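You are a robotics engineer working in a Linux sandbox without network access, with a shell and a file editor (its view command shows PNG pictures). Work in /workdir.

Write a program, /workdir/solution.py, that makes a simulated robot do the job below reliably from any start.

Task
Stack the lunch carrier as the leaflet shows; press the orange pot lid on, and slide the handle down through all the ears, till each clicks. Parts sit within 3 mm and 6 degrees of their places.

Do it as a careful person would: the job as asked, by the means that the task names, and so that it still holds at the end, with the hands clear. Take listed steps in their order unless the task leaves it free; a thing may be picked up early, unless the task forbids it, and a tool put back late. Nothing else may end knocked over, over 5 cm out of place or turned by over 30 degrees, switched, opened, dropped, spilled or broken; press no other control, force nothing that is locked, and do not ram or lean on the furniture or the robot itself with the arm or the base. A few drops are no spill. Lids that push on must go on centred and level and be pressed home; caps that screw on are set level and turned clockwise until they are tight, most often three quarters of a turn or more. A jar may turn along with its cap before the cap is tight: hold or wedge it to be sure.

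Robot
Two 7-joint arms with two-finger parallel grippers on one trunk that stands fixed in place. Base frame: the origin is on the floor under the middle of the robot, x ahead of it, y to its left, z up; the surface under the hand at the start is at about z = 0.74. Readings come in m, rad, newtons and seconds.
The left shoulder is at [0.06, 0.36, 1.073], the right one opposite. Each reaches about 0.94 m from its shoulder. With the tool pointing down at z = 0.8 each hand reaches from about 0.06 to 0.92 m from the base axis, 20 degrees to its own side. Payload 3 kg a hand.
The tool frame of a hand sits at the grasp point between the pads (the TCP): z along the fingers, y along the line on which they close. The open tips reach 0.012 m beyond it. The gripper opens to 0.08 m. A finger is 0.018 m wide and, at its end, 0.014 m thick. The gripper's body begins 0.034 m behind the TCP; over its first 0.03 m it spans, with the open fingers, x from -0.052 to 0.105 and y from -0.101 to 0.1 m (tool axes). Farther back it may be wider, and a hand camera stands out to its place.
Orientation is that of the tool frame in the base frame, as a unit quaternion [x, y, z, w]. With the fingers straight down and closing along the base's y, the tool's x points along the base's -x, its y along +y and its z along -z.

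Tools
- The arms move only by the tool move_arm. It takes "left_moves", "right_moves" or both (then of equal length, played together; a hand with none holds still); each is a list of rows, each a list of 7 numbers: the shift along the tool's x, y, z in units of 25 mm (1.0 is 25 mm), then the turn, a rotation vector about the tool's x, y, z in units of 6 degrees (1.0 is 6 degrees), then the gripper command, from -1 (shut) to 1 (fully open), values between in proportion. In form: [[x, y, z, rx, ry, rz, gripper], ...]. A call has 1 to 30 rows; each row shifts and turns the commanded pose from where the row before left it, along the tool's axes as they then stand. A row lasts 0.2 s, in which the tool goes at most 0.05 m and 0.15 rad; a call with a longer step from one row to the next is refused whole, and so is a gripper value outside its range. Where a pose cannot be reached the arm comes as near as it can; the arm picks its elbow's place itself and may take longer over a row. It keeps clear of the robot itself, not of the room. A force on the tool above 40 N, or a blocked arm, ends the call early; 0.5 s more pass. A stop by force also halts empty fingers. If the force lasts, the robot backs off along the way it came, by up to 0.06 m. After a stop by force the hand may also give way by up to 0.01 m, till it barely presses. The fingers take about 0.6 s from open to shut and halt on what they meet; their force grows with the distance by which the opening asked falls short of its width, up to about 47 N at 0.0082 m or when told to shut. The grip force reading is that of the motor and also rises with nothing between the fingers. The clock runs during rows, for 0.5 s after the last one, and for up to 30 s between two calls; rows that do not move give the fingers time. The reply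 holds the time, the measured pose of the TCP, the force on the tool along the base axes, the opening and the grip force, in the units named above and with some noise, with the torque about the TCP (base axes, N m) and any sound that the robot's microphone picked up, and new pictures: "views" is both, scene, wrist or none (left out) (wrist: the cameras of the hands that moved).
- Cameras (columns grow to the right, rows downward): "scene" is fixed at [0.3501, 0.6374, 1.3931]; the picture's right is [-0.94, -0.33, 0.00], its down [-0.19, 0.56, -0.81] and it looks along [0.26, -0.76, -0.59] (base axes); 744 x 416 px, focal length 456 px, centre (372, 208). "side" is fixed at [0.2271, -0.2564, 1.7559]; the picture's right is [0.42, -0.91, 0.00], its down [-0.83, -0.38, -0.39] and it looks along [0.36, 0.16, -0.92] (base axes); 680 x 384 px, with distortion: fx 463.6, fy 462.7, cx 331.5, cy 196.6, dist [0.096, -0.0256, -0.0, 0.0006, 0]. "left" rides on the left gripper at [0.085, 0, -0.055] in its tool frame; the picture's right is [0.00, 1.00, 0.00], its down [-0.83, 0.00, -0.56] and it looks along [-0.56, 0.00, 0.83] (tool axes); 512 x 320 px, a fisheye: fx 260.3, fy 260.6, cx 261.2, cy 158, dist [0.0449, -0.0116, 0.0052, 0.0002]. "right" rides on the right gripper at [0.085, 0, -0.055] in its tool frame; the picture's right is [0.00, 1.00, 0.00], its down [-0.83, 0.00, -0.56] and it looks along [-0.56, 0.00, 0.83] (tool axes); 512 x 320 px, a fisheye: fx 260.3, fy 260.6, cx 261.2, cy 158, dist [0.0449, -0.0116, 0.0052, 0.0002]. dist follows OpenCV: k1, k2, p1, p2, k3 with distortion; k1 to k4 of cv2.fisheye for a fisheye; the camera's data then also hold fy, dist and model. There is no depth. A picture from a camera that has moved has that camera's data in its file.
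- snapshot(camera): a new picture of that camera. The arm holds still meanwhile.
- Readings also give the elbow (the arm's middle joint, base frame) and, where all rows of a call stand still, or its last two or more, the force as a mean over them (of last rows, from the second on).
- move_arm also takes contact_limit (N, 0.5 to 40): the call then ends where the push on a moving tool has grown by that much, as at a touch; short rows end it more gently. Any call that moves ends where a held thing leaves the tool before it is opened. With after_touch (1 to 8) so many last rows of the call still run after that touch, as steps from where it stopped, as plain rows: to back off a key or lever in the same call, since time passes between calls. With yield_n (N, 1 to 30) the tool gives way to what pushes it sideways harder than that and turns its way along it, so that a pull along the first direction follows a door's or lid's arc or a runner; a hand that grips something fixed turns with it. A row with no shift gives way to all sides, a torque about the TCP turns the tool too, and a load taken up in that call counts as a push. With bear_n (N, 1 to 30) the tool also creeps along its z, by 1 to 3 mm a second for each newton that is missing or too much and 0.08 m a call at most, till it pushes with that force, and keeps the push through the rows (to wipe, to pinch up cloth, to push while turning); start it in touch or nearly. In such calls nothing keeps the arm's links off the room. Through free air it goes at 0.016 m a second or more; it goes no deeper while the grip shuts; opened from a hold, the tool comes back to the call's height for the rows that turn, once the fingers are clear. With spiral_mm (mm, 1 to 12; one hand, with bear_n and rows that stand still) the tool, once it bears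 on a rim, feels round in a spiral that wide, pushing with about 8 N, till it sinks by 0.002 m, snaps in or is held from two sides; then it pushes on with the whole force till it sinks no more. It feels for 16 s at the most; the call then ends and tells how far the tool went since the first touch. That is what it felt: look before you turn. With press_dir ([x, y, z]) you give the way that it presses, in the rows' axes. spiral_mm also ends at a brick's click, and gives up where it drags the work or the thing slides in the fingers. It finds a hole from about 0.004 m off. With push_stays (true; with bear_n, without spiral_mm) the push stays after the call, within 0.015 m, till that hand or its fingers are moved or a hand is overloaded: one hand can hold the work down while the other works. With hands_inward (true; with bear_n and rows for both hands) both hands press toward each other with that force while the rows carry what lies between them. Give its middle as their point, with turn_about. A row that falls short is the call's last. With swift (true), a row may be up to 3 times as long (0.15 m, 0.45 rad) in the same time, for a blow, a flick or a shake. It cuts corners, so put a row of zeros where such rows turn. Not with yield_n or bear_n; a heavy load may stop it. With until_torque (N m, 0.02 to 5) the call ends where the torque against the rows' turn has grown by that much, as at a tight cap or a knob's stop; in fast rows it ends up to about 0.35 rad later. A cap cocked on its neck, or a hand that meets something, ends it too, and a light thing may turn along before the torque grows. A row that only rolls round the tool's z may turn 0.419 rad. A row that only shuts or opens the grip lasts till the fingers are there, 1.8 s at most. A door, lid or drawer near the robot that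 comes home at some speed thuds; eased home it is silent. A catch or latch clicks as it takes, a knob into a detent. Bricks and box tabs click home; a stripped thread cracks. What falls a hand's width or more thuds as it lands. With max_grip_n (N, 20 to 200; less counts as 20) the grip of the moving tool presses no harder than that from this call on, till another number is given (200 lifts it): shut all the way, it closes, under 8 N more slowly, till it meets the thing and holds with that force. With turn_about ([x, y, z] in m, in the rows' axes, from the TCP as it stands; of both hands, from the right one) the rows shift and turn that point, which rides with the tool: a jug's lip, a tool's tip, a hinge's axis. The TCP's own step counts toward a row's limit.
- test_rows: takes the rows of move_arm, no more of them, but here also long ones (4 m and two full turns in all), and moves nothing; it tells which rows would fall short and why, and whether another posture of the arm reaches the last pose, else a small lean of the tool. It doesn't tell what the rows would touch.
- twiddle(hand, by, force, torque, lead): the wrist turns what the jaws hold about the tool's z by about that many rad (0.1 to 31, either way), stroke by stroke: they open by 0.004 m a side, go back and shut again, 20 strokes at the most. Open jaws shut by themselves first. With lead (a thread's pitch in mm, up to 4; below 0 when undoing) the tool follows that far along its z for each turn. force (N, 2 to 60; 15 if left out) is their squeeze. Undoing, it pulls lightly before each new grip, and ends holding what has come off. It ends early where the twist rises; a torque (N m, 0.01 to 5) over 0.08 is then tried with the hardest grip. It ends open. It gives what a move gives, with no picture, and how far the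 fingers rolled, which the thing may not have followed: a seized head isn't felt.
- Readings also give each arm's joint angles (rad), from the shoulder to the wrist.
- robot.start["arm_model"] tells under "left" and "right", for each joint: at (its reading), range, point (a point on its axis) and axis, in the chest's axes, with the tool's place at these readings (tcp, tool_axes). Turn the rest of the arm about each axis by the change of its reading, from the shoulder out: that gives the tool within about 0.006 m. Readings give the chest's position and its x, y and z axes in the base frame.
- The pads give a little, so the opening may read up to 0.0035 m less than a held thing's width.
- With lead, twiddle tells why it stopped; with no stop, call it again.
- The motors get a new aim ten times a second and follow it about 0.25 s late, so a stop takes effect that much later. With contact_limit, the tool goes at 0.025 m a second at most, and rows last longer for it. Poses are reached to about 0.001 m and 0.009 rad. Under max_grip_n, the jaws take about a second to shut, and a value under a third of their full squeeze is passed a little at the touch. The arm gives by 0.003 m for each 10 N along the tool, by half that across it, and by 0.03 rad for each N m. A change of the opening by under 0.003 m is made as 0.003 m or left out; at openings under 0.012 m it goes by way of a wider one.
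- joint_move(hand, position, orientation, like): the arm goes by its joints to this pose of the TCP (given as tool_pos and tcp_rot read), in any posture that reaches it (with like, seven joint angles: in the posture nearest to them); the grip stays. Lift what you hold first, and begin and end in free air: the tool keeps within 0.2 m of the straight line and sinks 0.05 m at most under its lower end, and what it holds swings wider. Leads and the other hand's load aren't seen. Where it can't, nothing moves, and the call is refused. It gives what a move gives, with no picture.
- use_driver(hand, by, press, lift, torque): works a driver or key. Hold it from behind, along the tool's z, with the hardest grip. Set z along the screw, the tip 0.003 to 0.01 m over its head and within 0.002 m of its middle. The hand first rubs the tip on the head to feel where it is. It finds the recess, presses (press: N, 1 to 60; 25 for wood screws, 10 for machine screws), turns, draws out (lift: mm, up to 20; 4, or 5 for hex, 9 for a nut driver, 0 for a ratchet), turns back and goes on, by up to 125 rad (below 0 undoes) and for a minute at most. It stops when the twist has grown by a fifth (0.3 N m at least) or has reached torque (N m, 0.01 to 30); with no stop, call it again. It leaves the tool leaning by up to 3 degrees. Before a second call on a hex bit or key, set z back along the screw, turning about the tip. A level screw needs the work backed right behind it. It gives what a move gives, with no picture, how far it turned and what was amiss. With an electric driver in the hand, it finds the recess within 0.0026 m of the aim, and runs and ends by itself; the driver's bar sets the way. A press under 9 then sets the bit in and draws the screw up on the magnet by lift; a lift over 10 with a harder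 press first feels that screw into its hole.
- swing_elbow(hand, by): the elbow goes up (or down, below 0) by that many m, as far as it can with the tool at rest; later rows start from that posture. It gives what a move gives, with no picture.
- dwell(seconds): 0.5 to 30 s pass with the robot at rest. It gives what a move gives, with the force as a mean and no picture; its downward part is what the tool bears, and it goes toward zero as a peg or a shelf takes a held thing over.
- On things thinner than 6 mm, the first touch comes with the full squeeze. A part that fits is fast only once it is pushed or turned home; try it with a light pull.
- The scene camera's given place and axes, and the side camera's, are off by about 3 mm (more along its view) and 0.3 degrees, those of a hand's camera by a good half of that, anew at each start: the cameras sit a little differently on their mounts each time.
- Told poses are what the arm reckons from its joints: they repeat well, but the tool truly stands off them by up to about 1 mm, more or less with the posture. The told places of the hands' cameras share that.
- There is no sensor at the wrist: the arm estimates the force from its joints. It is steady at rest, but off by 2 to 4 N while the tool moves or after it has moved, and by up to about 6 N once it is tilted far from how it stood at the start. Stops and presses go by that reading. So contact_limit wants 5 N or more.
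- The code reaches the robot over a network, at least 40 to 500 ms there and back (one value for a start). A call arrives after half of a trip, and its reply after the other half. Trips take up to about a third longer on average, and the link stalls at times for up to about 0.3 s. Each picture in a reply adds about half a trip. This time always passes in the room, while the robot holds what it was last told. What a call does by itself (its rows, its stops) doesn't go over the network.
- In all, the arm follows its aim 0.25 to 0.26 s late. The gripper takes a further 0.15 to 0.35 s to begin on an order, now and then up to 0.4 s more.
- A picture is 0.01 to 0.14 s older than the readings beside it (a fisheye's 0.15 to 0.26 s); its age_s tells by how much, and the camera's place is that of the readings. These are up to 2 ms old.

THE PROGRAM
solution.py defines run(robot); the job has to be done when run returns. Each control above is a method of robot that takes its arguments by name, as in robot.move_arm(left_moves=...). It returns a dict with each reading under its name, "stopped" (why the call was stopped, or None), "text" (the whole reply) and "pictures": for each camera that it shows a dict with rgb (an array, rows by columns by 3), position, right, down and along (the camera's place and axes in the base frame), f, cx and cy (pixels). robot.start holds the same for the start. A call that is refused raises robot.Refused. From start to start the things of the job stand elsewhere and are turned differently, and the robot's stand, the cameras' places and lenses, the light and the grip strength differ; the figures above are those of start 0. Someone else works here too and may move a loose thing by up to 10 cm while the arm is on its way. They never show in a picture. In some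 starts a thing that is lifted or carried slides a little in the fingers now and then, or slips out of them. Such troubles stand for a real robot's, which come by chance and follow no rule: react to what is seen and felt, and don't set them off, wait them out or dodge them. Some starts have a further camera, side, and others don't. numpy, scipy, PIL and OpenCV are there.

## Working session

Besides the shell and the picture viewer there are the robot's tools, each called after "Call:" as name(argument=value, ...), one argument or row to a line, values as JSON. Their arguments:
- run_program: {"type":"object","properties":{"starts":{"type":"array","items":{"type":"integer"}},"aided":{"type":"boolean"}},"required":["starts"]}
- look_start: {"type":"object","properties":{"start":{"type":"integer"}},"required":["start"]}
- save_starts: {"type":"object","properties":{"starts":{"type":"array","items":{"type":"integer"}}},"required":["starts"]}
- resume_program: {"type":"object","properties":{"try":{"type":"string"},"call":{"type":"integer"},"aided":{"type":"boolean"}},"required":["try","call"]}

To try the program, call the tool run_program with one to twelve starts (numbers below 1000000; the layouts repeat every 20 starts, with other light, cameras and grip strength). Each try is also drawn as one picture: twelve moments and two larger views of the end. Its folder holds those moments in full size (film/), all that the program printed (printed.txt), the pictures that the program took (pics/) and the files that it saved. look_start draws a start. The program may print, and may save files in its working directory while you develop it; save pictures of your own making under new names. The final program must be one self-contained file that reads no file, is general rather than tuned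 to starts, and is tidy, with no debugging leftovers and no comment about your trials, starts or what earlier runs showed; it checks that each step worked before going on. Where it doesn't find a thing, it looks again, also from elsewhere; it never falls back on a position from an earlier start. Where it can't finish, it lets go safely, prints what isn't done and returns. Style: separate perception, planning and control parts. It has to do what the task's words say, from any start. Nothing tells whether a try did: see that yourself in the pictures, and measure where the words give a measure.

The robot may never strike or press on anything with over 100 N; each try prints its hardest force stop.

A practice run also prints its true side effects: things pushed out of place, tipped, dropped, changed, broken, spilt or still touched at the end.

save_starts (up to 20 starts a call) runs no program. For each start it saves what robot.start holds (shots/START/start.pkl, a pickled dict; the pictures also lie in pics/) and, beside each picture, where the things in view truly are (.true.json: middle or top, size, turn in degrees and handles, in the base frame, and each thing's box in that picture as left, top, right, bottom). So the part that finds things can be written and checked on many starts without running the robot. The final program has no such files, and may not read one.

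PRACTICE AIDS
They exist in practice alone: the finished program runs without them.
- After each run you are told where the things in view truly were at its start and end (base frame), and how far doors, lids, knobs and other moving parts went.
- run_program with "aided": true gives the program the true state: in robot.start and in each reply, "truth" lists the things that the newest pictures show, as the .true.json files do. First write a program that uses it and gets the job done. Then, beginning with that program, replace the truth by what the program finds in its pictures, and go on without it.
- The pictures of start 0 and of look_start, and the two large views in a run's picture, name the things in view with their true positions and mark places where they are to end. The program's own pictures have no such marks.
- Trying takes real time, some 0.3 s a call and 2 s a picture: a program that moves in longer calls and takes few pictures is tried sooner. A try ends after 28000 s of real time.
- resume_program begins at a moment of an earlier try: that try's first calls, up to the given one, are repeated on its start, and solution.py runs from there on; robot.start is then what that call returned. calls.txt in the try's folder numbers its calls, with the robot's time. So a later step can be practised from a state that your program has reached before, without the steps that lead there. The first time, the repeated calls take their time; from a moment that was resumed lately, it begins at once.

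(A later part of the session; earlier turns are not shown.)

```bash
cd /workdir && cat src/10_head.py src/20_shapes.py
```

```text
"""Stacks the lunch carrier in the leaflet's order and slides its handle home.

The file has four parts: geometry and the shapes of the parts, perception (hand
cameras), planning (reach, grasps, free spots) and control (hands and steps).
Poses are 4x4 matrices in the base frame; units are m, rad and N.
"""
import contextlib
import re
from collections import namedtuple

import cv2
import numpy as np
from scipy.spatial.transform import Rotation


class Setback(Exception):
    """A step did not go as planned; it can be tried again after a new look."""


class Slip(Setback):
    """A part has slipped out of the fingers, through no fault of the plan."""


# =============================================================================
# Geometry
# =============================================================================

X, Y, Z = np.eye(3)
deg = np.radians


def frame(position=(0, 0, 0), rotation=None):
    pose = np.eye(4)
    pose[:3, 3] = position
    if rotation is not None:
        pose[:3, :3] = rotation
    return pose


def shift(x=0.0, y=0.0, z=0.0):
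    return frame((x, y, z))


def turn(axis, angle=1.0):
    return frame(rotation=Rotation.from_rotvec(np.multiply(axis, angle)).as_matrix())


def inverse(pose):
    return frame(-pose[:3, :3].T @ pose[:3, 3], pose[:3, :3].T)


def apply(pose, points):
    return np.asarray(points) @ pose[:3, :3].T + pose[:3, 3]


def rotvec(pose):
    return Rotation.from_matrix(pose[:3, :3]).as_rotvec()


def nudged(pose, twist):
    """The pose shifted by twist[:3] and turned about its origin by twist[3:], in its own axes."""
    return pose @ shift(*twist[:3]) @ turn(twist[3:])


def twist_between(a, b):
    step = inverse(a) @ b
    return np.r_[step[:3, 3], rotvec(step)]


def raised(pose, height):
    return shift(z=height) @ pose


def at_height(pose, height):
    return raised(pose, height - pose[2, 3])


def upright(position, yaw=0.0):
    return frame(position) @ turn(Z, yaw)


def pointing_down(position, yaw=0.0):
    """A tool pose with the fingers down; at yaw 0 the hand's camera looks ahead."""
    return upright(position, yaw) @ turn(Y, np.pi)


def yaw_of(pose):
    """The heading of a part or tool, taken from its y axis."""
    return np.arctan2(-pose[0, 1], pose[1, 1])


def tilt_of(pose):
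    return np.arccos(np.clip(pose[2, 2], -1, 1))


def wrap(angle, period=2 * np.pi):
    return (angle + period / 2) % period - period / 2


def flat_distance(a, b):
    return float(np.linalg.norm(a[:2, 3] - b[:2, 3]))


def agree(a, b, distance, angle=np.pi):
    """Whether two poses lie this close, in place and in the turn between them."""
    twist = twist_between(a, b)
    return np.linalg.norm(twist[:3]) < distance and np.linalg.norm(twist[3:]) < angle


def radial(angles):
    return np.stack([np.cos(angles), np.sin(angles), np.zeros_like(angles)], -1)


def box_corners(low, high):
    return np.array([[x, y, z] for x in (low[0], high[0]) for y in (low[1], high[1])
                     for z in (low[2], high[2])])


# =============================================================================
# The parts: their measures and the edges that they show to a camera
# =============================================================================

# Colour weights: the weighted sum of R, G and B is high on a surface of that colour.
RED = np.array([1.0, -1.0, 0.0])
GREEN = np.array([-1.0, 1.0, 0.0])
YELLOW = np.array([0.35, 0.35, -0.7])
ORANGE = np.array([0.7, 0.0, -0.7])
LIGHT = np.array([0.25, 0.25, 0.15])
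DARK = -2 * LIGHT
STEEL = np.zeros(3)  # mirrors its surroundings: any change of colour counts as its edge


def edge_points(points, along, inward, colour):
    """Rows of 12 numbers: a point, the edge's direction, the way to the coloured side, its colour."""
    return np.hstack([np.broadcast_to(a, np.shape(points)) for a in (points, along, inward, colour)])


def line_edge(start, end, inward, colour, spacing=0.003):
    start, end = np.asarray(start, float), np.asarray(end, float)
    length = np.linalg.norm(end - start)
    count = max(2, int(length / spacing))
    steps = (np.arange(count) + 0.5) / count
    return edge_points(start + steps[:, None] * (end - start), (end - start) / length, inward, colour)


def circle_edge(eye, radius, height, colour, side="all", coloured_outside=False):
    """A circle round the z axis, or the arc of it that is "near" to or "far" from the eye."""
    out = radial(np.linspace(0, 2 * np.pi, int(40 + 1200 * radius), endpoint=False))
    if side != "all":
        out = out[(out @ eye > radius) == (side == "near")]
    return edge_points(radius * out + height * Z, np.cross(Z, out), out if coloured_outside else -out, colour)


def cylinder_outline(eye, radius, low, high, colour):
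    edges = [circle_edge(eye, radius, high, colour, "far"), circle_edge(eye, radius, low, colour, "near")]
    distance = np.hypot(eye[0], eye[1])
    if distance > 1.1 * radius and high - low > 0.008:
        for sign in (-1, 1):
            out = radial(np.arctan2(eye[1], eye[0]) + sign * np.arccos(radius / distance))
            edges.append(line_edge(radius * out + low * Z, radius * out + high * Z, -out, colour, 0.004))
    return np.vstack(edges)


def box_edges(eye, low, high, colour, spacing=0.004, rounding=0.0):
    """The edges of a box: its outline, and of steel also the creases."""
    low, high = np.add(low, rounding), np.subtract(high, rounding)
    edges = [np.zeros((0, 12))]
    for axis in range(3):
        a, b = (axis + 1) % 3, (axis + 2) % 3
        for end_a, sign_a in ((low, -1), (high, 1)):
            for end_b, sign_b in ((low, -1), (high, 1)):
                faces_seen = int(sign_a * (eye[a] - end_a[a]) > 0) + int(sign_b * (eye[b] - end_b[b]) > 0)
                if faces_seen == 1 or (faces_seen == 2 and not colour.any()):
                    start, end, inward = low.copy(), high.copy(), np.zeros(3)
                    start[[a, b]] = end[[a, b]] = end_a[a], end_b[b]
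                    inward[[a, b]] = -sign_a, -sign_b
                    aside = np.cross(end - start, eye - start)
                    bulge = -rounding * np.sign(aside @ inward) * aside / np.linalg.norm(aside)
                    edges.append(line_edge(start + bulge, end + bulge, inward, colour, spacing))
    return np.vstack(edges)


Patch = namedtuple("Patch", "hue points normals")  # spots of one hue on a part or beside it
Cylinder = namedtuple("Cylinder", "radius low high")


def ring_patch(hue, radius, height, facing=0, count=12):
    """Spots on a circle, on a face that looks up (facing 0), outward (1) or inward (-1)."""
    out = radial(np.linspace(0, 2 * np.pi, count, endpoint=False))
    return Patch(hue, radius * out + height * Z, facing * out if facing else np.tile(Z, (count, 1)))


def row_patch(hue, start, end, count=9):
    """Spots on a line, on a face that looks along y."""
    return Patch(hue, np.linspace(start, end, count), np.tile(Y, (count, 1)))


def hidden_by(cylinder, eye, points):
    """Which sight lines from the eye to the points cross the wall or the floor of a cylinder."""
    ray = points - eye
    a = np.maximum((ray[:, :2] ** 2).sum(1), 1e-12)
    b = ray[:, :2] @ eye[:2]
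    square = b * b - a * (eye[:2] @ eye[:2] - cylinder.radius ** 2)
    hidden = np.zeros(len(points), bool)
    for sign in (-1, 1):
        t = (-b + sign * np.sqrt(np.maximum(square, 0))) / a
        z = eye[2] + t * ray[:, 2]
        hidden |= (square > 0) & (t > 0) & (t < 0.985) & (z > cylinder.low) & (z < cylinder.high)
    t = (cylinder.low - eye[2]) / np.where(abs(ray[:, 2]) > 1e-9, ray[:, 2], 1e-9)
    on_floor = np.linalg.norm(eye[:2] + t[:, None] * ray[:, :2], axis=1) < cylinder.radius
    return hidden | (on_floor & (t > 0) & (t < 0.985))


def flower_edges(radius, height, colour):
    """The petals' rims of the flowers that stand every 45 degrees between a tin's ears."""
    centre, petal, rim = (a.ravel() for a in np.meshgrid(deg([45, 90, 135, 225, 270, 315]),
                                                        deg(np.arange(0, 360, 60)), deg([-50, -17, 17, 50])))
    spot = 0.0058 * radial(petal) + 0.0034 * radial(petal + rim)
    out = radial(centre + spot[:, 0] / radius)
    away = np.cos(petal + rim)[:, None] * np.cross(Z, out) + np.sin(petal + rim)[:, None] * Z
    return edge_points(radius * out + (height + spot[:, 1:2]) * Z, np.cross(out, away), -away, colour)


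class RoundPart:
    """A part that is round about its z axis, with its origin in the middle of its foot."""

    has_ears = False
    clearness = 0.9  # the share of its edges that a good picture shows

    def __init__(self, name, hue, colour):
        self.name, self.hue, self.colour = name, hue, colour

    def __repr__(self):
        return self.name

    def edges(self, eye):
        return self.outline(eye)

    def look_alikes(self, pose):
        """The poses near this one that a fit may mistake for each other."""
        return [pose]


class Tin(RoundPart):
    """A tin, with its ears on its x axis."""

    radius, height, inner_radius, foot = 0.055, 0.054, 0.0531, 0.0076
    ear_reach, ear_half_width, ear_low, ear_high = 0.0705, 0.0127, 0.0255, 0.0415
    solids = [Cylinder(radius, foot, height)]
    has_ears, clearness = True, 0.82

    def __init__(self, name, hue, colour):
        super().__init__(name, hue, colour)
        self.flowers = flower_edges(self.radius, 0.031, -LIGHT if hue == "cream" else LIGHT)
        self.patches = [ring_patch(hue, self.radius, 0.013, 1), ring_patch(hue, self.radius, 0.047, 1),
                        ring_patch("cream", self.inner_radius, 0.047, -1), ring_patch("board", 0.064, 0, 1)]

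    def outline(self, eye):
        return np.vstack([cylinder_outline(eye, self.radius, self.foot, self.height, self.colour),
                          circle_edge(eye, self.inner_radius, self.height, self.colour, "near", True)])

    def flowers_seen(self, eye):
        sight = eye - self.flowers[:, :3]
        facing = (sight[:, :2] * self.flowers[:, :2]).sum(1) / self.radius
        return self.flowers[facing > 0.12 * np.linalg.norm(sight, axis=1)]

    def edges(self, eye):
        edges = [self.outline(eye), self.flowers_seen(eye)]
        if self.hue != "cream":  # the colour reaches a little way down the cream inside
            edges.append(circle_edge(eye, self.inner_radius, self.height - 0.0019, self.colour, "far", True))
        return np.vstack(edges)

    def marks(self, eye):
        """The edges that tell how the tin is turned: those of its flowers and ears."""
        ears = []
        for sign in (-1, 1):
            near, far = sorted((sign * self.radius, sign * self.ear_reach))
            low, high = (near, -self.ear_half_width, self.ear_low), (far, self.ear_half_width, self.ear_high)
            ears.append(box_edges(eye, low, high, STEEL))
        ears = np.vstack(ears)
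        clear_of_wall = abs(ears[:, 0]) > self.radius + 0.0015
        behind = hidden_by(Cylinder(self.radius + 0.001, 0, self.height), eye, ears[:, :3])
        return np.vstack([ears[clear_of_wall & ~behind], self.flowers_seen(eye)])


class InnerLid(RoundPart):
    radius, height, thickness, knob_radius = 0.0515, 0.019, 0.0030, 0.0105
    solids = [Cylinder(radius, 0, thickness), Cylinder(knob_radius, thickness, height)]
    patches = [ring_patch("yellow", 0.045, thickness), ring_patch("yellow", 0.025, thickness),
               ring_patch("board", 0.059, 0)]

    def outline(self, eye):
        return cylinder_outline(eye, self.radius, 0.0004, self.thickness, self.colour)


class TopLid(RoundPart):
    radius, height, foot, brim, knob_radius, knob_low = 0.055, 0.033, 0.0068, 0.008, 0.0107, 0.0164
    solids = [Cylinder(radius, foot, brim), Cylinder(knob_radius, knob_low, height)]
    patches = [ring_patch("cream", 0.047, brim), ring_patch("cream", 0.030, 0.012),
               ring_patch("dark", 0.004, 0.028, count=4), ring_patch("board", 0.064, 0)]

    def outline(self, eye):
        return np.vstack([cylinder_outline(eye, self.radius, self.foot, self.brim, self.colour),
                          cylinder_outline(eye, self.knob_radius, self.knob_low, self.height - 0.0022, DARK)])


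class Pot(RoundPart):
    radius, height, inner_radius = 0.019, 0.0275, 0.0163
    solids = [Cylinder(radius, 0, height)]
    patches = [ring_patch("cream", radius, 0.014, 1), ring_patch("sambal", 0.005, 0.021, count=4),
               ring_patch("board", 0.027, 0, 1)]

    def outline(self, eye):
        return np.vstack([cylinder_outline(eye, self.radius, 0.0009, self.height, self.colour),
                          circle_edge(eye, self.inner_radius, self.height, -RED, "near", True)])


class PotLid(RoundPart):
    radius, height = 0.0213, 0.0115
    solids = [Cylinder(radius, 0, height)]
    patches = [ring_patch("orange", 0.016, height), ring_patch("board", 0.034, 0)]

    def outline(self, eye):
        return cylinder_outline(eye, self.radius, 0, self.height, self.colour)


class ShadedInnerLid(InnerLid):
    clearness = 0.75

    def outline(self, eye):
        return circle_edge(eye, 0.0512, self.thickness, self.colour, "far")


class ShadedPot(Pot):
    patches = [ring_patch("sambal", 0.005, 0.021, count=4)]

    def outline(self, eye):
        return np.vstack([circle_edge(eye, self.radius, 0.0281, self.colour),
                          circle_edge(eye, self.inner_radius, 0.0281, -RED, "near", True)])


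class ShadedPotLid(PotLid):
    def outline(self, eye):
        return circle_edge(eye, 0.0216, 0.0105, self.colour)


class Handle:
    """The strap handle. Origin: the middle of its grip; x along the grip, the legs along -z."""

    name, has_ears, solids, clearness = "handle", False, [], 0.72
    half_span, strap, half_width, leg_length = 0.0625, 0.003, 0.007, 0.192
    grip, rounding = np.array([0.0385, 0.0075, 0.009]), 0.0015  # half measures, and the radius of its corners
    patches = [row_patch("dark", (-0.033, 0.005, 0), (0.033, 0.005, 0)),
               row_patch("strip", (half_span, 0.002, -0.02), (half_span, 0.002, -0.18)),
               row_patch("strip", (-half_span, 0.002, -0.02), (-half_span, 0.002, -0.18)),
               row_patch("board", (0, -0.0075, -0.03), (0, -0.0075, -0.18))]

    def __repr__(self):
        return self.name

    def edges(self, eye):
        """The outline of the grip, both edges of the strap's bright narrow face, and its far edge."""
        edges = [box_edges(eye, -self.grip, self.grip, DARK, spacing=0.002, rounding=self.rounding)]
        half, front = self.strap / 2, np.sign(eye[1]) * self.half_width * Y
        for sign in (-1, 1):
            corner = sign * self.half_span * X
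            leg = np.array([corner + (0.010 - self.leg_length) * Z, corner - half * Z])
            shoulder = np.array([sign * self.grip[0] * X, corner])
            for ends, across, spacing in ((leg, X, 0.007), (shoulder, Z, 0.001)):
                seen = np.sign((eye - corner) @ across) * across
                for out, face, colour in ((across, front, LIGHT), (-across, front, LIGHT), (seen, -front, STEEL)):
                    edges.append(line_edge(*(ends + half * out + face), -out, colour, spacing))
        return np.vstack(edges)

    outline = edges

    def look_alikes(self, pose):
        """The legs do not tell how far the handle lies along them, and the grip's shadow is as dark as the grip."""
        return [pose @ shift(z=along) for along in np.arange(-0.024, 0.025, 0.006)]


CREAM_TIN = Tin("cream tin", "cream", LIGHT)
GREEN_TIN = Tin("green tin", "green", GREEN)
RED_TIN = Tin("red tin", "red", RED)
INNER_LID = InnerLid("yellow inner lid", "yellow", YELLOW)
TOP_LID = TopLid("cream top lid", "cream", LIGHT)
POT = Pot("sambal pot", "cream", LIGHT)
POT_LID = PotLid("orange pot lid", "orange", ORANGE)
HANDLE = Handle()

# The parts that end up inside a tin, as they look there: dim, and with walls too dark to show.
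INNER_PARTS = {part: shaded(part.name, part.hue, part.colour)
               for part, shaded in ((INNER_LID, ShadedInnerLid), (POT, ShadedPot), (POT_LID, ShadedPotLid))}

# The leaflet, step by step: what each part rests on, and how high its origin lies over that
# part's origin, once it is seated and when it first meets the rim or the ears that take it.
Seat = namedtuple("Seat", "support height entry")
SEATS = {GREEN_TIN: Seat(CREAM_TIN, 0.048, 0.054),
         INNER_LID: Seat(GREEN_TIN, 0.027, 0.054),
         RED_TIN: Seat(GREEN_TIN, 0.048, 0.054),
         POT: Seat(RED_TIN, 0.0063, 0.018),
         POT_LID: Seat(POT, 0.0213, 0.0275),
         TOP_LID: Seat(RED_TIN, 0.048, 0.054),
         HANDLE: Seat(RED_TIN, 0.122, Tin.ear_high + Handle.leg_length)}

BOARD_THICKNESS = 0.012
```

```bash
cd /workdir && cat src/30_view.py src/40_find.py
```

```text
# =============================================================================
# Perception
# =============================================================================

def gripper_blocks(opening):
    """Corners (tool frame) of convex blocks that cover the gripper as its own camera sees it."""
    blocks = [box_corners((-0.02, y, -0.045), (0.02, y + 0.02, -0.034)) for y in np.arange(-0.1, 0.09, 0.02)]
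    for sign in (-1, 1):
        place = shift(y=sign * opening / 2) @ np.diag([1, sign, 1, 1])
        pad = box_corners((-0.0095, -0.0005, -0.007), (0.0095, 0.0155, 0.0125))
        bend = box_corners((-0.011, 0.008, -0.008), (0.011, 0.016, -0.006))
        root = box_corners((-0.011, 0.012, -0.036), (0.011, 0.028, -0.022))
        blocks += [apply(place, pad), apply(place, np.vstack([bend, root]))]
    return blocks


def finger_edges(opening):
    """The edges of the white fingers (tool frame) on the side that faces the camera."""
    lines = [((0.01456, -0.0035), (0.01456, 0.0085), -Y), ((0.00954, -0.0035), (0.00954, 0.0085), Y),
             ((0.01630, -0.0061), (0.02563, -0.0199), -Y), ((0.00957, -0.0079), (0.01816, -0.0209), Y),
             ((0.01100, 0.0100), (0.01360, 0.0100), -Z)]  # from the pad's face outward, and along the finger
    edges = []
    for sign in (-1, 1):
        for start, end, inward in lines:
            ends = [(0.0084, sign * (opening / 2 + out), z) for out, z in (start, end)]
            edges.append(line_edge(*ends, inward * [1, sign, 1], LIGHT, 0.0007))
    return np.vstack(edges)


def camera_pose(picture):
    u, _, vt = np.linalg.svd(np.array([picture["right"], picture["down"], picture["along"]], float).T)
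    return frame(picture["position"], u @ vt)


class View:
    """A picture of a hand camera.

    `in_tool` is the camera's told pose in the tool frame, `mount` the correction of that pose,
    which all pictures of one camera share.
    """

    def __init__(self, picture, tool_position, in_tool, mount, opening):
        self.rgb = cv2.GaussianBlur(np.asarray(picture["rgb"], np.float32), (0, 0), 0.7)
        self.tool = frame(tool_position, (camera_pose(picture) @ inverse(in_tool))[:3, :3])
        self.told = self.tool @ in_tool
        self.focal = np.array([picture["f"], picture.get("fy", picture["f"])])
        self.centre = np.array([picture["cx"], picture["cy"]])
        self.distortion = np.array(picture.get("dist", np.zeros(4)), float)[:4]
        self.opening, self.mount = opening, mount
        self.load = []  # what the hand holds in this picture, with its pose
        self._free = None

    @property
    def pose(self):
        return nudged(self.told, self.mount)

    def pixels(self, points):
        local = apply(inverse(self.pose), points)
        off_axis = np.hypot(local[..., 0], local[..., 1]) + 1e-12
        angle = np.arctan2(off_axis, local[..., 2])
        bent = angle * np.polyval([*self.distortion[::-1], 1], angle ** 2)
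        return local[..., :2] * (bent / off_axis)[..., None] * self.focal + self.centre

    def sample(self, pixels):
        """The picture's colours at a 2D array of positions between its pixels."""
        pixels = pixels.astype(np.float32)
        return cv2.remap(self.rgb, pixels[..., 0], pixels[..., 1], cv2.INTER_LINEAR)

    def nearest(self, points):
        """The rows and columns of the pixels that are nearest to the points' images."""
        pixels = np.clip(self.pixels(points).round(), 0, np.array(self.rgb.shape[1::-1]) - 1).astype(int)
        return pixels[..., 1], pixels[..., 0]

    @property
    def free(self):
        """True where the picture shows the room, False on the gripper and at the border."""
        if self._free is None:
            mask = np.ones(self.rgb.shape[:2], np.uint8)
            for block in gripper_blocks(self.opening):
                fine = (block[:, None] + np.linspace(0, 1, 9)[:, None, None, None] * (block - block[:, None]))
                outline = np.clip(self.pixels(apply(self.tool, fine.reshape(-1, 3))), -2000, 2000)
                cv2.fillConvexPoly(mask, cv2.convexHull(outline.round().astype(np.int32)), 0)
            mask = cv2.erode(mask, np.ones((7, 7), np.uint8), borderType=cv2.BORDER_CONSTANT, borderValue=0)
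            self._free = mask.astype(bool)
        return self._free

    def shows(self, points, others=()):
        """Which points are in the picture and hidden neither by the gripper nor by other parts."""
        seen = self.free[self.nearest(points)]
        eye = self.pose[:3, 3]
        for part, pose in [*others, *self.load]:
            into = inverse(pose)
            for solid in part.solids:
                padded = Cylinder(solid.radius + 0.001, solid.low, solid.high)
                seen &= ~hidden_by(padded, apply(into, eye), apply(into, points))
        return seen


def edge_profiles(view, edges, pose, offsets):
    """The strength of each model edge in the picture, at offsets (px) across it.

    Also gives how far each point would move across its edge (px) for each metre it is shifted.
    """
    points = apply(pose, edges[:, :3])
    pixels = view.pixels(points)
    slopes = np.stack([view.pixels(points + 1e-5 * axis) - pixels for axis in np.eye(3)], -1) / 1e-5
    along = np.einsum("nij,nj->ni", slopes, edges[:, 3:6] @ pose[:3, :3].T)
    inward = np.einsum("nij,nj->ni", slopes, edges[:, 6:9] @ pose[:3, :3].T)
    along /= np.linalg.norm(along, axis=1, keepdims=True) + 1e-9
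    across = along[:, ::-1] * [1, -1]
    across *= np.where((across * inward).sum(1) < 0, -1, 1)[:, None]
    line = pixels[:, None] + offsets[None, :, None] * across[:, None]
    change = sum(view.sample(line + 0.75 * across[:, None] + k * along[:, None])
                 - view.sample(line - 0.75 * across[:, None] + k * along[:, None]) for k in (-1, 0, 1)) / 4.5
    colour = edges[:, 9:12]
    strength = np.where(colour.any(1)[:, None], np.einsum("nkc,nc->nk", change, colour),
                        np.linalg.norm(change, axis=2) / 1.7)
    return strength, np.einsum("ni,nij->nj", across, slopes)


EDGE_LEVEL = 2.0  # grey levels per pixel at which an edge counts half


def match_edges(view, edges, pose, reach):
    """For each model edge point: the offset (px) of the picture's edge, a weight, and the slope."""
    offsets = np.arange(-reach - 0.5, reach + 0.51, 0.5)
    strength, slopes = edge_profiles(view, edges, pose, offsets)
    before, middle, after = strength[:, :-2], strength[:, 1:-1], strength[:, 2:]
    peaks = np.where((middle > before) & (middle >= after), np.maximum(middle, 0), 0)
    best = (np.sqrt(peaks) * np.exp(-0.5 * (offsets[1:-1] / reach) ** 2)).argmax(1)
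    before, middle, after, peak = (a[np.arange(len(best)), best] for a in (before, middle, after, peaks))
    fine = 0.25 * (after - before) / np.maximum(2 * middle - before - after, 1e-6)
    return offsets[1:-1][best] + np.clip(fine, -0.25, 0.25), peak ** 2 / (peak ** 2 + EDGE_LEVEL ** 2), slopes


def twist_rows(pose, points, slopes):
    """How the points move across their edges when they ride with a twist of the pose."""
    local = slopes @ pose[:3, :3]
    return np.hstack([local, np.cross(apply(inverse(pose), points), local)])


class Track:
    """A shape that is being fitted to pictures, held loosely (by `spread`) at its expected pose."""

    def __init__(self, edges_of, pose, views, spread, others=(), behind_gripper=True):
        self.edges_of, self.expected, self.pose, self.views = edges_of, pose, pose, views
        self.spread, self.others, self.behind_gripper = np.asarray(spread, float), others, behind_gripper
        self.support = self.share = 0.0

    def visible_edges(self, view, pose):
        edges = self.edges_of(apply(inverse(pose), view.pose[:3, 3]))
        if not self.behind_gripper:
            return edges, 1.0
        seen = view.shows(apply(pose, edges[:, :3]), self.others)
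        return edges[seen], seen.mean() if len(seen) else 0.0

    def measure(self, reach):
        """Offsets, weights and their slopes by the shape's and by the camera's twist."""
        found, self.share = [np.zeros((0, 14))], 0.0
        for view in self.views:
            edges, share = self.visible_edges(view, self.pose)
            self.share = max(self.share, share)
            if len(edges) > 3:
                offsets, weights, slopes = match_edges(view, edges, self.pose, reach)
                points = apply(self.pose, edges[:, :3])
                found.append(np.column_stack([offsets, weights, twist_rows(self.pose, points, slopes),
                                              -twist_rows(view.pose, points, slopes)]))
        found = np.vstack(found)
        self.support = float(np.mean(found[:, 1] * (abs(found[:, 0]) < 1.2))) if len(found) else 0.0
        return found


MOUNT_SPREAD = np.array([0.002] * 3 + [0.004] * 3)


def fit(tracks, reaches=(8, 5, 3, 2), mount=None):
    """Moves the tracks (and the camera's mount, if given) until their edges lie on the pictures'."""
    size = 6 * len(tracks) + 6
    for reach in reaches:
        data, blocks = [], []
        for index, track in enumerate(tracks):
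            data.append(track.measure(reach))
            block = np.zeros((len(data[-1]), size))
            block[:, 6 * index:6 * index + 6] = data[-1][:, 2:8]
            if mount is not None:
                block[:, -6:] = data[-1][:, 8:]
            blocks.append(block)
        (offsets, weights), rows = np.vstack(data)[:, :2].T, np.vstack(blocks)
        stiffness = np.concatenate([t.spread for t in tracks] + [MOUNT_SPREAD]) ** -2
        strayed = np.concatenate([twist_between(t.expected, t.pose) for t in tracks]
                                 + [np.zeros(6) if mount is None else mount])
        step = np.zeros(size)
        for scale in np.geomspace(reach, max(0.5, reach / 5), 5):
            robust = weights / (1 + ((offsets - rows @ step) / scale) ** 2) ** 2
            step = np.linalg.solve(rows.T @ (rows * robust[:, None]) + np.diag(stiffness),
                                   rows.T @ (robust * offsets) - stiffness * strayed)
        for index, track in enumerate(tracks):
            track.pose = nudged(track.pose, step[6 * index:6 * index + 6])
        if mount is not None:
            mount += step[-6:]
    for track in tracks:
        track.measure(2)




def calibrate(views):
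    """Corrects the mount of the views' camera so that the fingers show where they are."""
    tracks = [Track(lambda eye, view=view: finger_edges(view.opening), view.tool, [view], np.full(6, 1e-6),
                    behind_gripper=False) for view in views]
    fit(tracks, (14, 10, 6, 3, 2), views[0].mount)
    return min(track.support for track in tracks)


# Ranges of log(R/G), log(G/B) and log brightness, each taken against the colour of the board.
HUES = {"board": ((-0.10, -0.10, -1.2), (0.10, 0.12, 0.5)),
        "cream": ((0.01, 0.06, -0.5), (0.26, 0.32, 3)),
        "green": ((-3, 0.15, -1.5), (-0.3, 3, 3)),
        "yellow": ((0.05, 0.8, -0.3), (0.5, 6, 3)),
        "red": ((0.65, -0.4, -1.2), (4, 0.3, 3)),
        "sambal": ((0.6, 0.05, -0.6), (2, 0.9, 3)),
        "orange": ((0.45, 0.6, 0.0), (1.0, 3, 3)),
        "dark": ((-0.2, -0.2, -4), (0.2, 0.2, -0.38))}

WORK_GRID = np.mgrid[0.28:0.96:0.005, -0.72:0.56:0.005].transpose(1, 2, 0)
WORK_AREA = WORK_GRID.reshape(-1, 2)
WORK_MIDDLE = np.mgrid[0.50:0.70:0.005, -0.50:0.15:0.005].transpose(1, 2, 0).reshape(-1, 2)


def colour_measures(rgb):
    logs = np.log(rgb + 1.0)
    return np.stack([logs[..., 0] - logs[..., 1], logs[..., 1] - logs[..., 2], logs.max(-1)], -1)


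def hue_maps(view, level):
    """For each hue, and for narrow strips, a map of where the picture shows it.

    The board is the commonest colour in the middle of the work area.
    """
    points = np.column_stack([WORK_MIDDLE, np.full(len(WORK_MIDDLE), level)])
    colours = view.rgb[view.nearest(points[view.shows(points)])]
    measures = colour_measures(colours)
    tint = np.median(measures[:, :2], axis=0)
    for width in (0.2, 0.1, 0.06):
        alike = np.linalg.norm(measures[:, :2] - tint, axis=1) < width
        tint = np.median(measures[alike, :2], axis=0) if alike.any() else tint
    board = np.median(colours[alike] if alike.any() else colours, axis=0)
    measures = colour_measures((view.rgb + 1) * 100 / (board + 1) - 1) - [0, 0, np.log(100)]
    maps = {hue: ((measures > low) & (measures < high)).all(-1) for hue, (low, high) in HUES.items()}
    maps["cream"] &= ~maps["dark"]
    maps["board"] &= ~maps["cream"]
    brightness = np.clip(60 * measures[..., 2] + 128, 0, 255).astype(np.uint8)
    maps["strip"] = cv2.dilate(cv2.absdiff(brightness, cv2.medianBlur(brightness, 21)), np.ones((3, 3))) > 12
    return maps


def patch_share(patch, poses, views, maps):
    """For each of many poses of a part: the share of the patch's visible spots that show its hue."""
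    turns = poses[:, :3, :3].transpose(0, 2, 1)
    points, normals = patch.points @ turns + poses[:, None, :3, 3], patch.normals @ turns
    hits, count = np.zeros(len(poses)), np.zeros(len(poses))
    for view, hues in zip(views, maps):
        sight, pixels = view.pose[:3, 3] - points, view.nearest(points)
        seen = view.free[pixels] & ((sight * normals).sum(-1) > 0.2 * np.linalg.norm(sight, axis=-1))
        hits += (seen & hues[patch.hue][pixels]).sum(1)
        count += seen.sum(1)
    return hits / (count + 1)


def lying(part, position, yaw=0.0):
    """The pose of a part that rests on a level surface at this position."""
    if part is HANDLE:
        return upright(np.add(position, (0, 0, HANDLE.grip[1])), yaw) @ turn(X, np.pi / 2)
    return upright(position, yaw)


def loose_spread(part, place=0.02, height=0.0005, tilt=0.001, yaw=0.2):
    """How far a part that lies about may be off its expected pose, in the part's own axes."""
    if part is HANDLE:
        return np.array([place, height, place, tilt, yaw, tilt])
    return np.array([place, place, height, tilt, tilt, yaw])


def places_round(pose, reach):
    """Places on a level grid round the pose."""
    steps = np.arange(-reach, reach + 0.001, 0.005)
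    return pose[:3, 3] + np.array([(x, y, 0) for x in steps for y in steps if np.hypot(x, y) <= reach])


def likely_poses(part, patches, places, views, maps):
    """The best few poses of the part at these places by its colours, each with its match from 0 to 1."""
    yaws = [0.0]
    if part is HANDLE:
        darkness = np.mean([hues["dark"][view.nearest(places + 0.012 * Z)] for view, hues in zip(views, maps)], 0)
        places, yaws = places[darkness > 0.3], deg(np.arange(0, 360, 3))
    found = []
    for yaw in yaws:
        poses, match = np.tile(lying(part, (0, 0, 0), yaw), (len(places), 1, 1)), np.ones(len(places))
        poses[:, :3, 3] += places
        for patch in patches:
            share = patch_share(patch, poses, views, maps)
            poses, match = poses[share > 0.15], (match * share)[share > 0.15]
        found += zip(poses, match ** (1 / len(patches)))
    best = []
    for pose, match in sorted(found, key=lambda pair: -pair[1]):
        if len(best) < 5 and all(flat_distance(pose, other) > 0.02 for other, _ in best):
            best.append((pose, match))
    return best


def search(part, places, spread, views, maps, others, on_board=True):
    """Looks for a part at these places. Gives a score from 0 to about 1 and the pose that earns it."""
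    patches = [patch for patch in part.patches if on_board or patch.hue != "board"]
    found = [(0.0, None)]
    for guess, match in likely_poses(part, patches, places, views, maps):
        for pose in part.look_alikes(guess):
            track = Track(part.outline, pose, views, spread, others)
            fit([track], (10, 8, 5, 3, 2))
            found.append((match * track.support / part.clearness, track.pose))
    return max(found, key=lambda pair: pair[0])


def turned_right(tin, pose, views, others, span=90):
    """The tin's pose, turned about its axis by up to `span` degrees to where its ears and flowers show best."""
    def evidence(turned):
        track, strengths = Track(tin.marks, turned, views, None, others), [np.zeros(1)]
        for view in views:
            edges = track.visible_edges(view, turned)[0]
            if len(edges):
                strengths.append(edge_profiles(view, edges, turned, np.array([-0.7, 0, 0.7]))[0].max(1))
        strengths = np.concatenate(strengths)
        return np.mean(strengths / (abs(strengths) + 3 * EDGE_LEVEL))

    return max((pose @ turn(Z, angle) for angle in deg(np.arange(-span, span, 2))), key=evidence)


def board_outline(views, maps, level, parts):
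    """The corners of the board: of the patch of its colour on and round which the parts stand."""
    points = np.column_stack([WORK_AREA, np.full(len(WORK_AREA), level)])
    votes = sum(view.shows(points, parts) * (2 * hues["board"][view.nearest(points)] - 1)
                for view, hues in zip(views, maps))
    middles = cv2.convexHull(np.float32([pose[:2, 3] for _, pose in parts]))
    inside = np.array([cv2.pointPolygonTest(middles, tuple(spot), True) for spot in WORK_AREA])
    cells = ((votes > 0) & (inside > -0.14)).reshape(WORK_GRID.shape[:2]).astype(np.uint8)
    labels = cv2.connectedComponents(cv2.morphologyEx(cells, cv2.MORPH_OPEN, np.ones((4, 4))))[1].ravel()
    on_board = np.isin(labels, labels[(inside > 0.01) & (labels > 0)])
    return cv2.convexHull(np.vstack([np.float32(WORK_AREA[on_board]), middles[:, 0]]))


def refit(part, guesses, views, others):
    """Fits a part to the pictures from each guess (a pose and its spread) in turn, until one fits well."""
    def fitted(pose, spread):
        track = Track(part.outline, pose, views, spread, others)
        fit([track], (12, 8, 5, 3))
        track.edges_of = part.edges
        fit([track], (6, 3, 2, 1.5))
        return track

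    best = None
    for guess, spread in guesses:
        track = max((fitted(pose, spread) for pose in part.look_alikes(guess)), key=lambda track: track.support)
        if best is None or track.support > best.support + 0.03:
            best = track
        if best.support > 0.85 * part.clearness:
            break
    return best


def is_sound(track, part):
    """Whether enough of the part's edges are in view and were found."""
    return track.share > 0.2 and track.support > 0.6 * part.clearness


def held_pose(part, expected, view, others):
    """The pose of a held part in the tool frame, or None if the picture does not show it near there.

    It may have sunk in the fingers or swung about the line on which they close.
    """
    if part is HANDLE:
        spread = [0.0001, 0.003, 0.003, 0.05, 0.001, 0.001]
    elif part in (POT, POT_LID):  # too small to tell their distance by their size, but they only slide straight down
        spread = [0.0008, 0.0008, 0.005, 0.01, 0.01, 0.03]
    else:
        spread = [0.002, 0.002, 0.002, 0.03, 0.03, 0.03]
    poses = [raised(view.tool @ expected, -sunk) for sunk in (0, 0.006, 0.012, 0.018)]
    poses += [view.tool @ turn(Y, swing) @ expected for swing in deg([7, -7, 15, -15])]
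    track = refit(part, [(pose, spread) for pose in poses], [view], others)
    if not is_sound(track, part):
        return None
    view.load = [(part, track.pose)]
    return inverse(view.tool) @ track.pose
```

```bash
cd /workdir && cat src/45_scene.py src/60_hand.py
```

```text
class Scene:
    """What is known of the parts: where each one is, and which of them are in the stack."""

    SEARCH_ORDER = [INNER_LID, TOP_LID, GREEN_TIN, RED_TIN, POT_LID, CREAM_TIN, POT, HANDLE]
    FAIR_SCORE, GOOD_SCORE = 0.33, 0.6
    OFF_BOARD_TRUST = 0.75  # without the board round it, other things are more easily taken for a part

    def __init__(self):
        self.poses, self.stack, self.levels, self.board = {}, [CREAM_TIN], [], None

    @property
    def level(self):
        """The height of the board; until it is measured, a little over that of the table."""
        return float(np.median(self.levels)) if self.levels else 0.75

    def pose_of(self, part):
        if part not in self.poses:
            raise Setback(f"the {part} is nowhere to be seen")
        return self.poses[part]

    def others(self, *parts):
        return [(part, pose) for part, pose in self.poses.items() if part not in parts]

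    def loose(self):
        return [part for part in self.SEARCH_ORDER if part not in self.stack or self.stack == [part]]

    def to_stack(self):
        return [part for part in SEATS if part not in self.stack]

    def top_tin(self):
        return [part for part in self.stack if part.has_ears][-1]

    def top(self):
        """The part by which the stack is seen from above."""
        return TOP_LID if TOP_LID in self.stack else self.top_tin()

    def stacked(self, *parts):
        return [(part, pose) for part, pose in self.others(*parts) if part in self.stack]

    def is_over_base(self, pose):
        return CREAM_TIN in self.poses and flat_distance(pose, self.poses[CREAM_TIN]) < Tin.radius

    def look_of(self, part, pose):
        """The shape that stands for the part in pictures when it is at this pose."""
        return INNER_PARTS[part] if part in INNER_PARTS and self.is_over_base(pose) else part

    def is_base_covered(self):
        return GREEN_TIN in self.poses and self.is_over_base(self.poses[GREEN_TIN])

    def seat_of(self, part, like=None):
        """The part's pose in the stack; of those that will do, the one that is turned most like `like`."""
        seat = SEATS[part]
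        support = self.pose_of(seat.support)
        yaw = yaw_of(support)
        if like is not None:
            yaw = yaw_of(like) + (wrap(yaw - yaw_of(like), np.pi) if part.has_ears or part is HANDLE else 0.0)
        return upright(support[:3, 3] + seat.height * Z, yaw)

    # ---- From afar ------------------------------------------------------------------------

    def survey(self, parts, views):
        """Looks for these loose parts in pictures from above. Gives those that it misses."""
        maps = [hue_maps(view, self.level) for view in views]
        if len(self.stack) > 1:
            self.follow_stack(views, maps)
        self.poses = {part: pose for part, pose in self.poses.items() if part is CREAM_TIN or part not in parts}
        for part in parts:
            if part is not CREAM_TIN or not self.is_base_covered():
                self.look_for(part, views, maps)
        feet = [pose[2, 3] for part, pose in self.poses.items() if part.has_ears or part is INNER_LID]
        if feet and not self.levels:
            self.levels.append(np.median(feet))
        if self.board is None and len(self.poses) > 5:
            self.board = board_outline(views, maps, self.level, self.others())
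        return [part for part in parts if part not in self.poses]

    def look_for(self, part, views, maps):
        self.poses.pop(part, None)
        score, pose = 0.0, None
        for found in self.findings(part, views, maps):
            score, pose = max((score, pose), found, key=lambda pair: pair[0])
            if score > self.GOOD_SCORE:
                break
        if score > self.FAIR_SCORE:
            self.poses[part] = turned_right(part, pose, views, self.others()) if part.has_ears else pose

    def findings(self, part, views, maps):
        """The best finding on the board, then on the stack if the part is due there, then beside the board."""
        others, places = self.others(), np.column_stack([WORK_AREA, np.full(len(WORK_AREA), self.level)])
        for other, pose in others:
            if other is not HANDLE:
                places = places[np.linalg.norm(places[:, :2] - pose[:2, 3], axis=1) > other.radius]
        spread = loose_spread(part, height=0.003 if self.levels else 0.01, tilt=0.1 if part is TOP_LID else 0.01)
        yield search(part, places, spread, views, maps, others)
        anyhow = loose_spread(part, height=0.008, tilt=0.15)
        if part is self.to_stack()[0] and SEATS[part].support in self.poses:
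            seat = self.seat_of(part)
            if part is HANDLE:
                guesses = [(raised(seat, up), [0.002, 0.002, 0.005, 0.02, 0.02, 0.03]) for up in (0.02, 0.07, 0.11)]
                track = refit(part, guesses, views, others)
                yield track.support / part.clearness if is_sound(track, part) else 0.0, track.pose
            else:
                look = self.look_of(part, seat)
                yield search(look, places_round(seat, 0.05), anyhow, views, maps, others, on_board=False)
        score, pose = search(part, places - BOARD_THICKNESS / 2 * Z, anyhow, views, maps, others, on_board=False)
        yield self.OFF_BOARD_TRUST * score, pose

    def follow_stack(self, views, maps):
        """Finds the top of the stack, and takes the rest of it along if it has been shifted or turned."""
        top, tin = self.top(), self.top_tin()
        before, spread = self.poses[top], loose_spread(top, height=0.002)
        track = refit(top, [(before, spread)], views, self.stacked(top))
        if not is_sound(track, top) or flat_distance(track.pose, before) > 0.004:
            score, now = search(top, places_round(before, 0.12), spread, views, maps, [], on_board=False)
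            if score < self.GOOD_SCORE:
                return
            self.move_stack(before, upright(now[:3, 3], yaw_of(before)))
        before = self.poses[tin]
        track = Track(tin.marks, turned_right(tin, before, views, self.stacked(tin), span=30), views,
                      loose_spread(tin, place=0.001, height=0.001), self.stacked(tin))
        fit([track], (3, 2, 1.5))
        if track.support > 0.5 * tin.clearness and abs(wrap(yaw_of(track.pose) - yaw_of(before))) > deg(2):
            self.move_stack(before, upright(before[:3, 3], yaw_of(track.pose)))

    def move_stack(self, before, now):
        """Shifts and turns the whole stack on the board as one of its parts has been."""
        motion = upright([*now[:2, 3], 0], yaw_of(now) - yaw_of(before)) @ shift(*-before[:2, 3])
        for part in self.stack:
            self.poses[part] = motion @ self.poses[part]

    # ---- From close by --------------------------------------------------------------------

    def measure_loose(self, part, view):
        """Measures a loose part in a close picture. False if it is not near where it was."""
        before, others = self.poses[part], self.others(part)
        yaw = np.arctan2(before[1, 0], before[0, 0])
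        flat = loose_spread(part, height=0.002 if part.has_ears else 0.0005, tilt=0.005)
        guesses = [(lying(part, [*before[:2, 3], level], yaw), flat)
                   for level in (self.level, self.level - BOARD_THICKNESS)]
        anyhow = (before, loose_spread(part, height=0.005, tilt=0.1))
        guesses = guesses + [anyhow] if agree(before, guesses[0][0], 0.006, deg(4)) else [anyhow] + guesses
        look = self.look_of(part, before)
        track = refit(look, guesses, [view], others)
        if is_sound(track, look) and part.has_ears:
            track = refit(part, [(turned_right(part, track.pose, [view], others), track.spread)], [view], others)
        if not is_sound(track, look):
            return False
        self.poses[part] = track.pose
        if part.has_ears and abs(track.pose[2, 3] - self.level) < 0.005 and tilt_of(track.pose) < deg(1):
            self.levels.append(track.pose[2, 3])
        return True

    def measure_stack(self, views):
        """Measures the stack by its top, and where its base and the open pot sit. False if it is not there."""
        top = self.top()
        spread = loose_spread(top, place=0.004, height=0.0003, yaw=0.05)
        track = refit(top, [(self.poses[top], spread)], views, self.others(top))
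        if not is_sound(track, top):
            return False
        self.move_stack(self.poses[top], track.pose)
        if top is not CREAM_TIN:
            self.measure_offset(CREAM_TIN, views, least_share=0.2)
        if self.stack[-1] is POT:
            self.measure_offset(POT, views, least_share=0.7)
        return True

    def measure_offset(self, part, views, least_share):
        """Measures where a stacked part sits within its play, if that share of it is in view."""
        pose = self.poses[part]
        look = self.look_of(part, pose)
        track = Track(look.edges, pose, views, loose_spread(part, 0.0015, 0.0002, yaw=0.02), self.others(part))
        fit([track], (5, 3, 2, 1.5))
        if track.share > least_share and is_sound(track, look):
            self.poses[part] = upright([*track.pose[:2, 3], pose[2, 3]], yaw_of(pose))

    def measure_placed(self, part, pose, view):
        """The pose of a part that was let go near this pose, however it has settled, or None.

        In the shade of a tin the picture can only confirm the pose.
        """
        if part in INNER_PARTS:
            look = INNER_PARTS[part]
            track = Track(look.outline, pose, [view], loose_spread(part, 0.001, 0.0003, 0.01), self.others(part))
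            fit([track], (5, 3, 2, 1.5))
            return track.pose if is_sound(track, look) else None
        spread = loose_spread(part, 0.005, 0.004, 0.05, 0.05)
        track = refit(part, [(pose, spread), (raised(pose, 0.005), spread)], [view], self.others(part))
        return track.pose if is_sound(track, part) else None


# =============================================================================
# Control
# =============================================================================

class Hand:
    """One arm with its gripper and camera."""

    CREEP = 0.0015  # metres a row, where a touch is due

    def __init__(self, robot, side):
        self.robot, self.side = robot, side
        self.arm = Arm(side, np.add(robot.start["chest position"], robot.start["arm_model"][side]["point"][1]))
        self.read(robot.start)
        self.in_tool, self.mount = inverse(self.pose) @ camera_pose(robot.start["pictures"][side]), np.zeros(6)
        self.asked, self.clicked, self.parked = 0.08, False, False
        self.part = self.grasp = self.held = None  # what it holds, how, and that part's pose in the tool frame

    def read(self, reply):
        self.reply = reply
        turned = Rotation.from_quat(reply[self.side + "_tcp_rot"]).as_matrix()
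        self.pose = frame(reply[self.side + "_tool_pos"], turned)
        self.opening = reply[self.side + "_opening"]

    @property
    def load_pose(self):
        return self.pose @ self.held

    def tool_for(self, goal):
        """The tool pose that brings the held part to the goal."""
        return goal @ inverse(self.held)

    def send(self, twists, **options):
        """Plays the twists as rows. Gives the reason if they were cut short."""
        rows = [[*map(float, np.r_[twist[:3] / 0.025, twist[3:] / deg(6)]), self.asked / 0.04 - 1] for twist in twists]
        self.parked = False
        for first in range(0, len(rows), 30):
            try:
                self.read(self.robot.move_arm(**{self.side + "_moves": rows[first:first + 30]}, **options))
            except self.robot.Refused as refusal:
                raise Setback(f"a move was refused ({refusal})")
            self.clicked |= bool(re.search(r"heard:.*(click|snap)", self.reply["text"]))
            if self.part and (self.opening < 0.4 * self.grasp.width or "left the tool" in str(self.reply["stopped"])):
                lost, self.part = self.part, None
                raise Slip(f"the {lost} slipped out of the fingers")
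            if self.reply["stopped"]:
                return self.reply["stopped"]
        return None

    def twists(self, start, target, step):
        """Even steps along a straight line, with the yaw changing the way that the wrist can turn."""
        yaw_from, yaw_to = self.arm.heading(start), self.arm.heading(target)
        unturned = turn(Z, -yaw_from) @ start
        lean, way = rotvec(inverse(unturned) @ turn(Z, -yaw_to) @ target), target[:3, 3] - start[:3, 3]
        angle = np.hypot(yaw_to - yaw_from, np.linalg.norm(lean))
        count = int(max(np.linalg.norm(way) / step, angle / min(0.13, 5 * step))) + 1
        poses = [frame(start[:3, 3] + s * way,
                       (turn(Z, yaw_from + s * (yaw_to - yaw_from)) @ unturned @ turn(lean, s))[:3, :3])
                 for s in np.linspace(0, 1, count + 1)]
        return [twist_between(a, b) for a, b in zip(poses, poses[1:])]

    def move(self, target, step=None):
        """Goes through free air to the target, at `step` metres a row."""
        stopped = self.send(self.twists(self.pose, target, step or (0.025 if self.part else 0.04)))
        if stopped or not agree(self.pose, target, 0.012, deg(4)):
            raise Setback(f"the {self.side} arm did not get where it was sent ({stopped})")

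    def rise(self, height):
        if self.pose[2, 3] < height - 0.003:
            self.move(at_height(self.pose, height))

    def travel(self, target, height):
        """Goes up to the height, across, and down to the target."""
        self.rise(height)
        self.move(at_height(target, max(height, target[2, 3])))
        if target[2, 3] < height - 0.003:
            self.move(target)

    def feel_down(self, target, step=0.005, creep=0.007, limit=7):
        """Goes down to the target, the last stretch very slowly. True if it touched something on the way."""
        if creep and self.pose[2, 3] > target[2, 3] + creep + 0.002:
            near = raised(target, creep)
            twists = self.twists(self.pose, near, step) + self.twists(near, target, self.CREEP)
        else:
            twists = self.twists(self.pose, target, self.CREEP if creep else step)
        return bool(self.send(twists, contact_limit=limit))

    def press(self, most=38):
        """Pushes on what the fingertips touch, harder and harder until it clicks, and lets off again."""
        touch, pushed = self.pose, np.zeros(6)
        while not self.clicked and self.reply[self.side + "_ft_force"][2] < most and pushed[2] < 0.06:
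            step = np.r_[twist_between(self.pose, touch)[:2], 0.003, 0, 0, 0]
            if self.send([step / 3] * 3):
                return
            pushed += step
        pushed[2] -= twist_between(touch, self.pose)[2]
        self.send([-pushed / 4] * 4)

    def wait(self, rows, **options):
        return self.send([np.zeros(6)] * rows, **options)

    def open(self, opening):
        self.asked, self.part = opening, None
        self.wait(1)

    def shut(self, force=FULL_GRIP):
        self.asked = 0.0
        self.wait(1, max_grip_n=force)

    def look(self):
        self.wait(2, views="wrist")
        view = View(self.reply["pictures"][self.side], self.pose[:3, 3], self.in_tool, self.mount, self.opening)
        self.pose = view.tool
        return view

    def look_at_load(self, others):
        """A picture, in which the held part's pose in the hand is measured anew."""
        view = self.look()
        held = held_pose(self.part, self.held, view, others)
        if held is None:
            raise Setback(f"the {self.part} does not sit in the hand as it should")
        self.held = held
        return view

    def draw_back(self):
        """Takes the open fingers off what they have let go."""
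        self.move(self.pose @ shift(z=-0.06) if is_level(self.pose) else raised(self.pose, 0.05), step=0.015)

    def park(self):
        if not self.parked:
            if is_level(self.pose):
                self.draw_back()
            self.rise(1.06 if is_level(self.pose) else 1.02)
            self.move(pointing_down(self.arm.shoulder + (0.32, self.arm.sign * 0.17, 0.01)))
            self.parked = True
```

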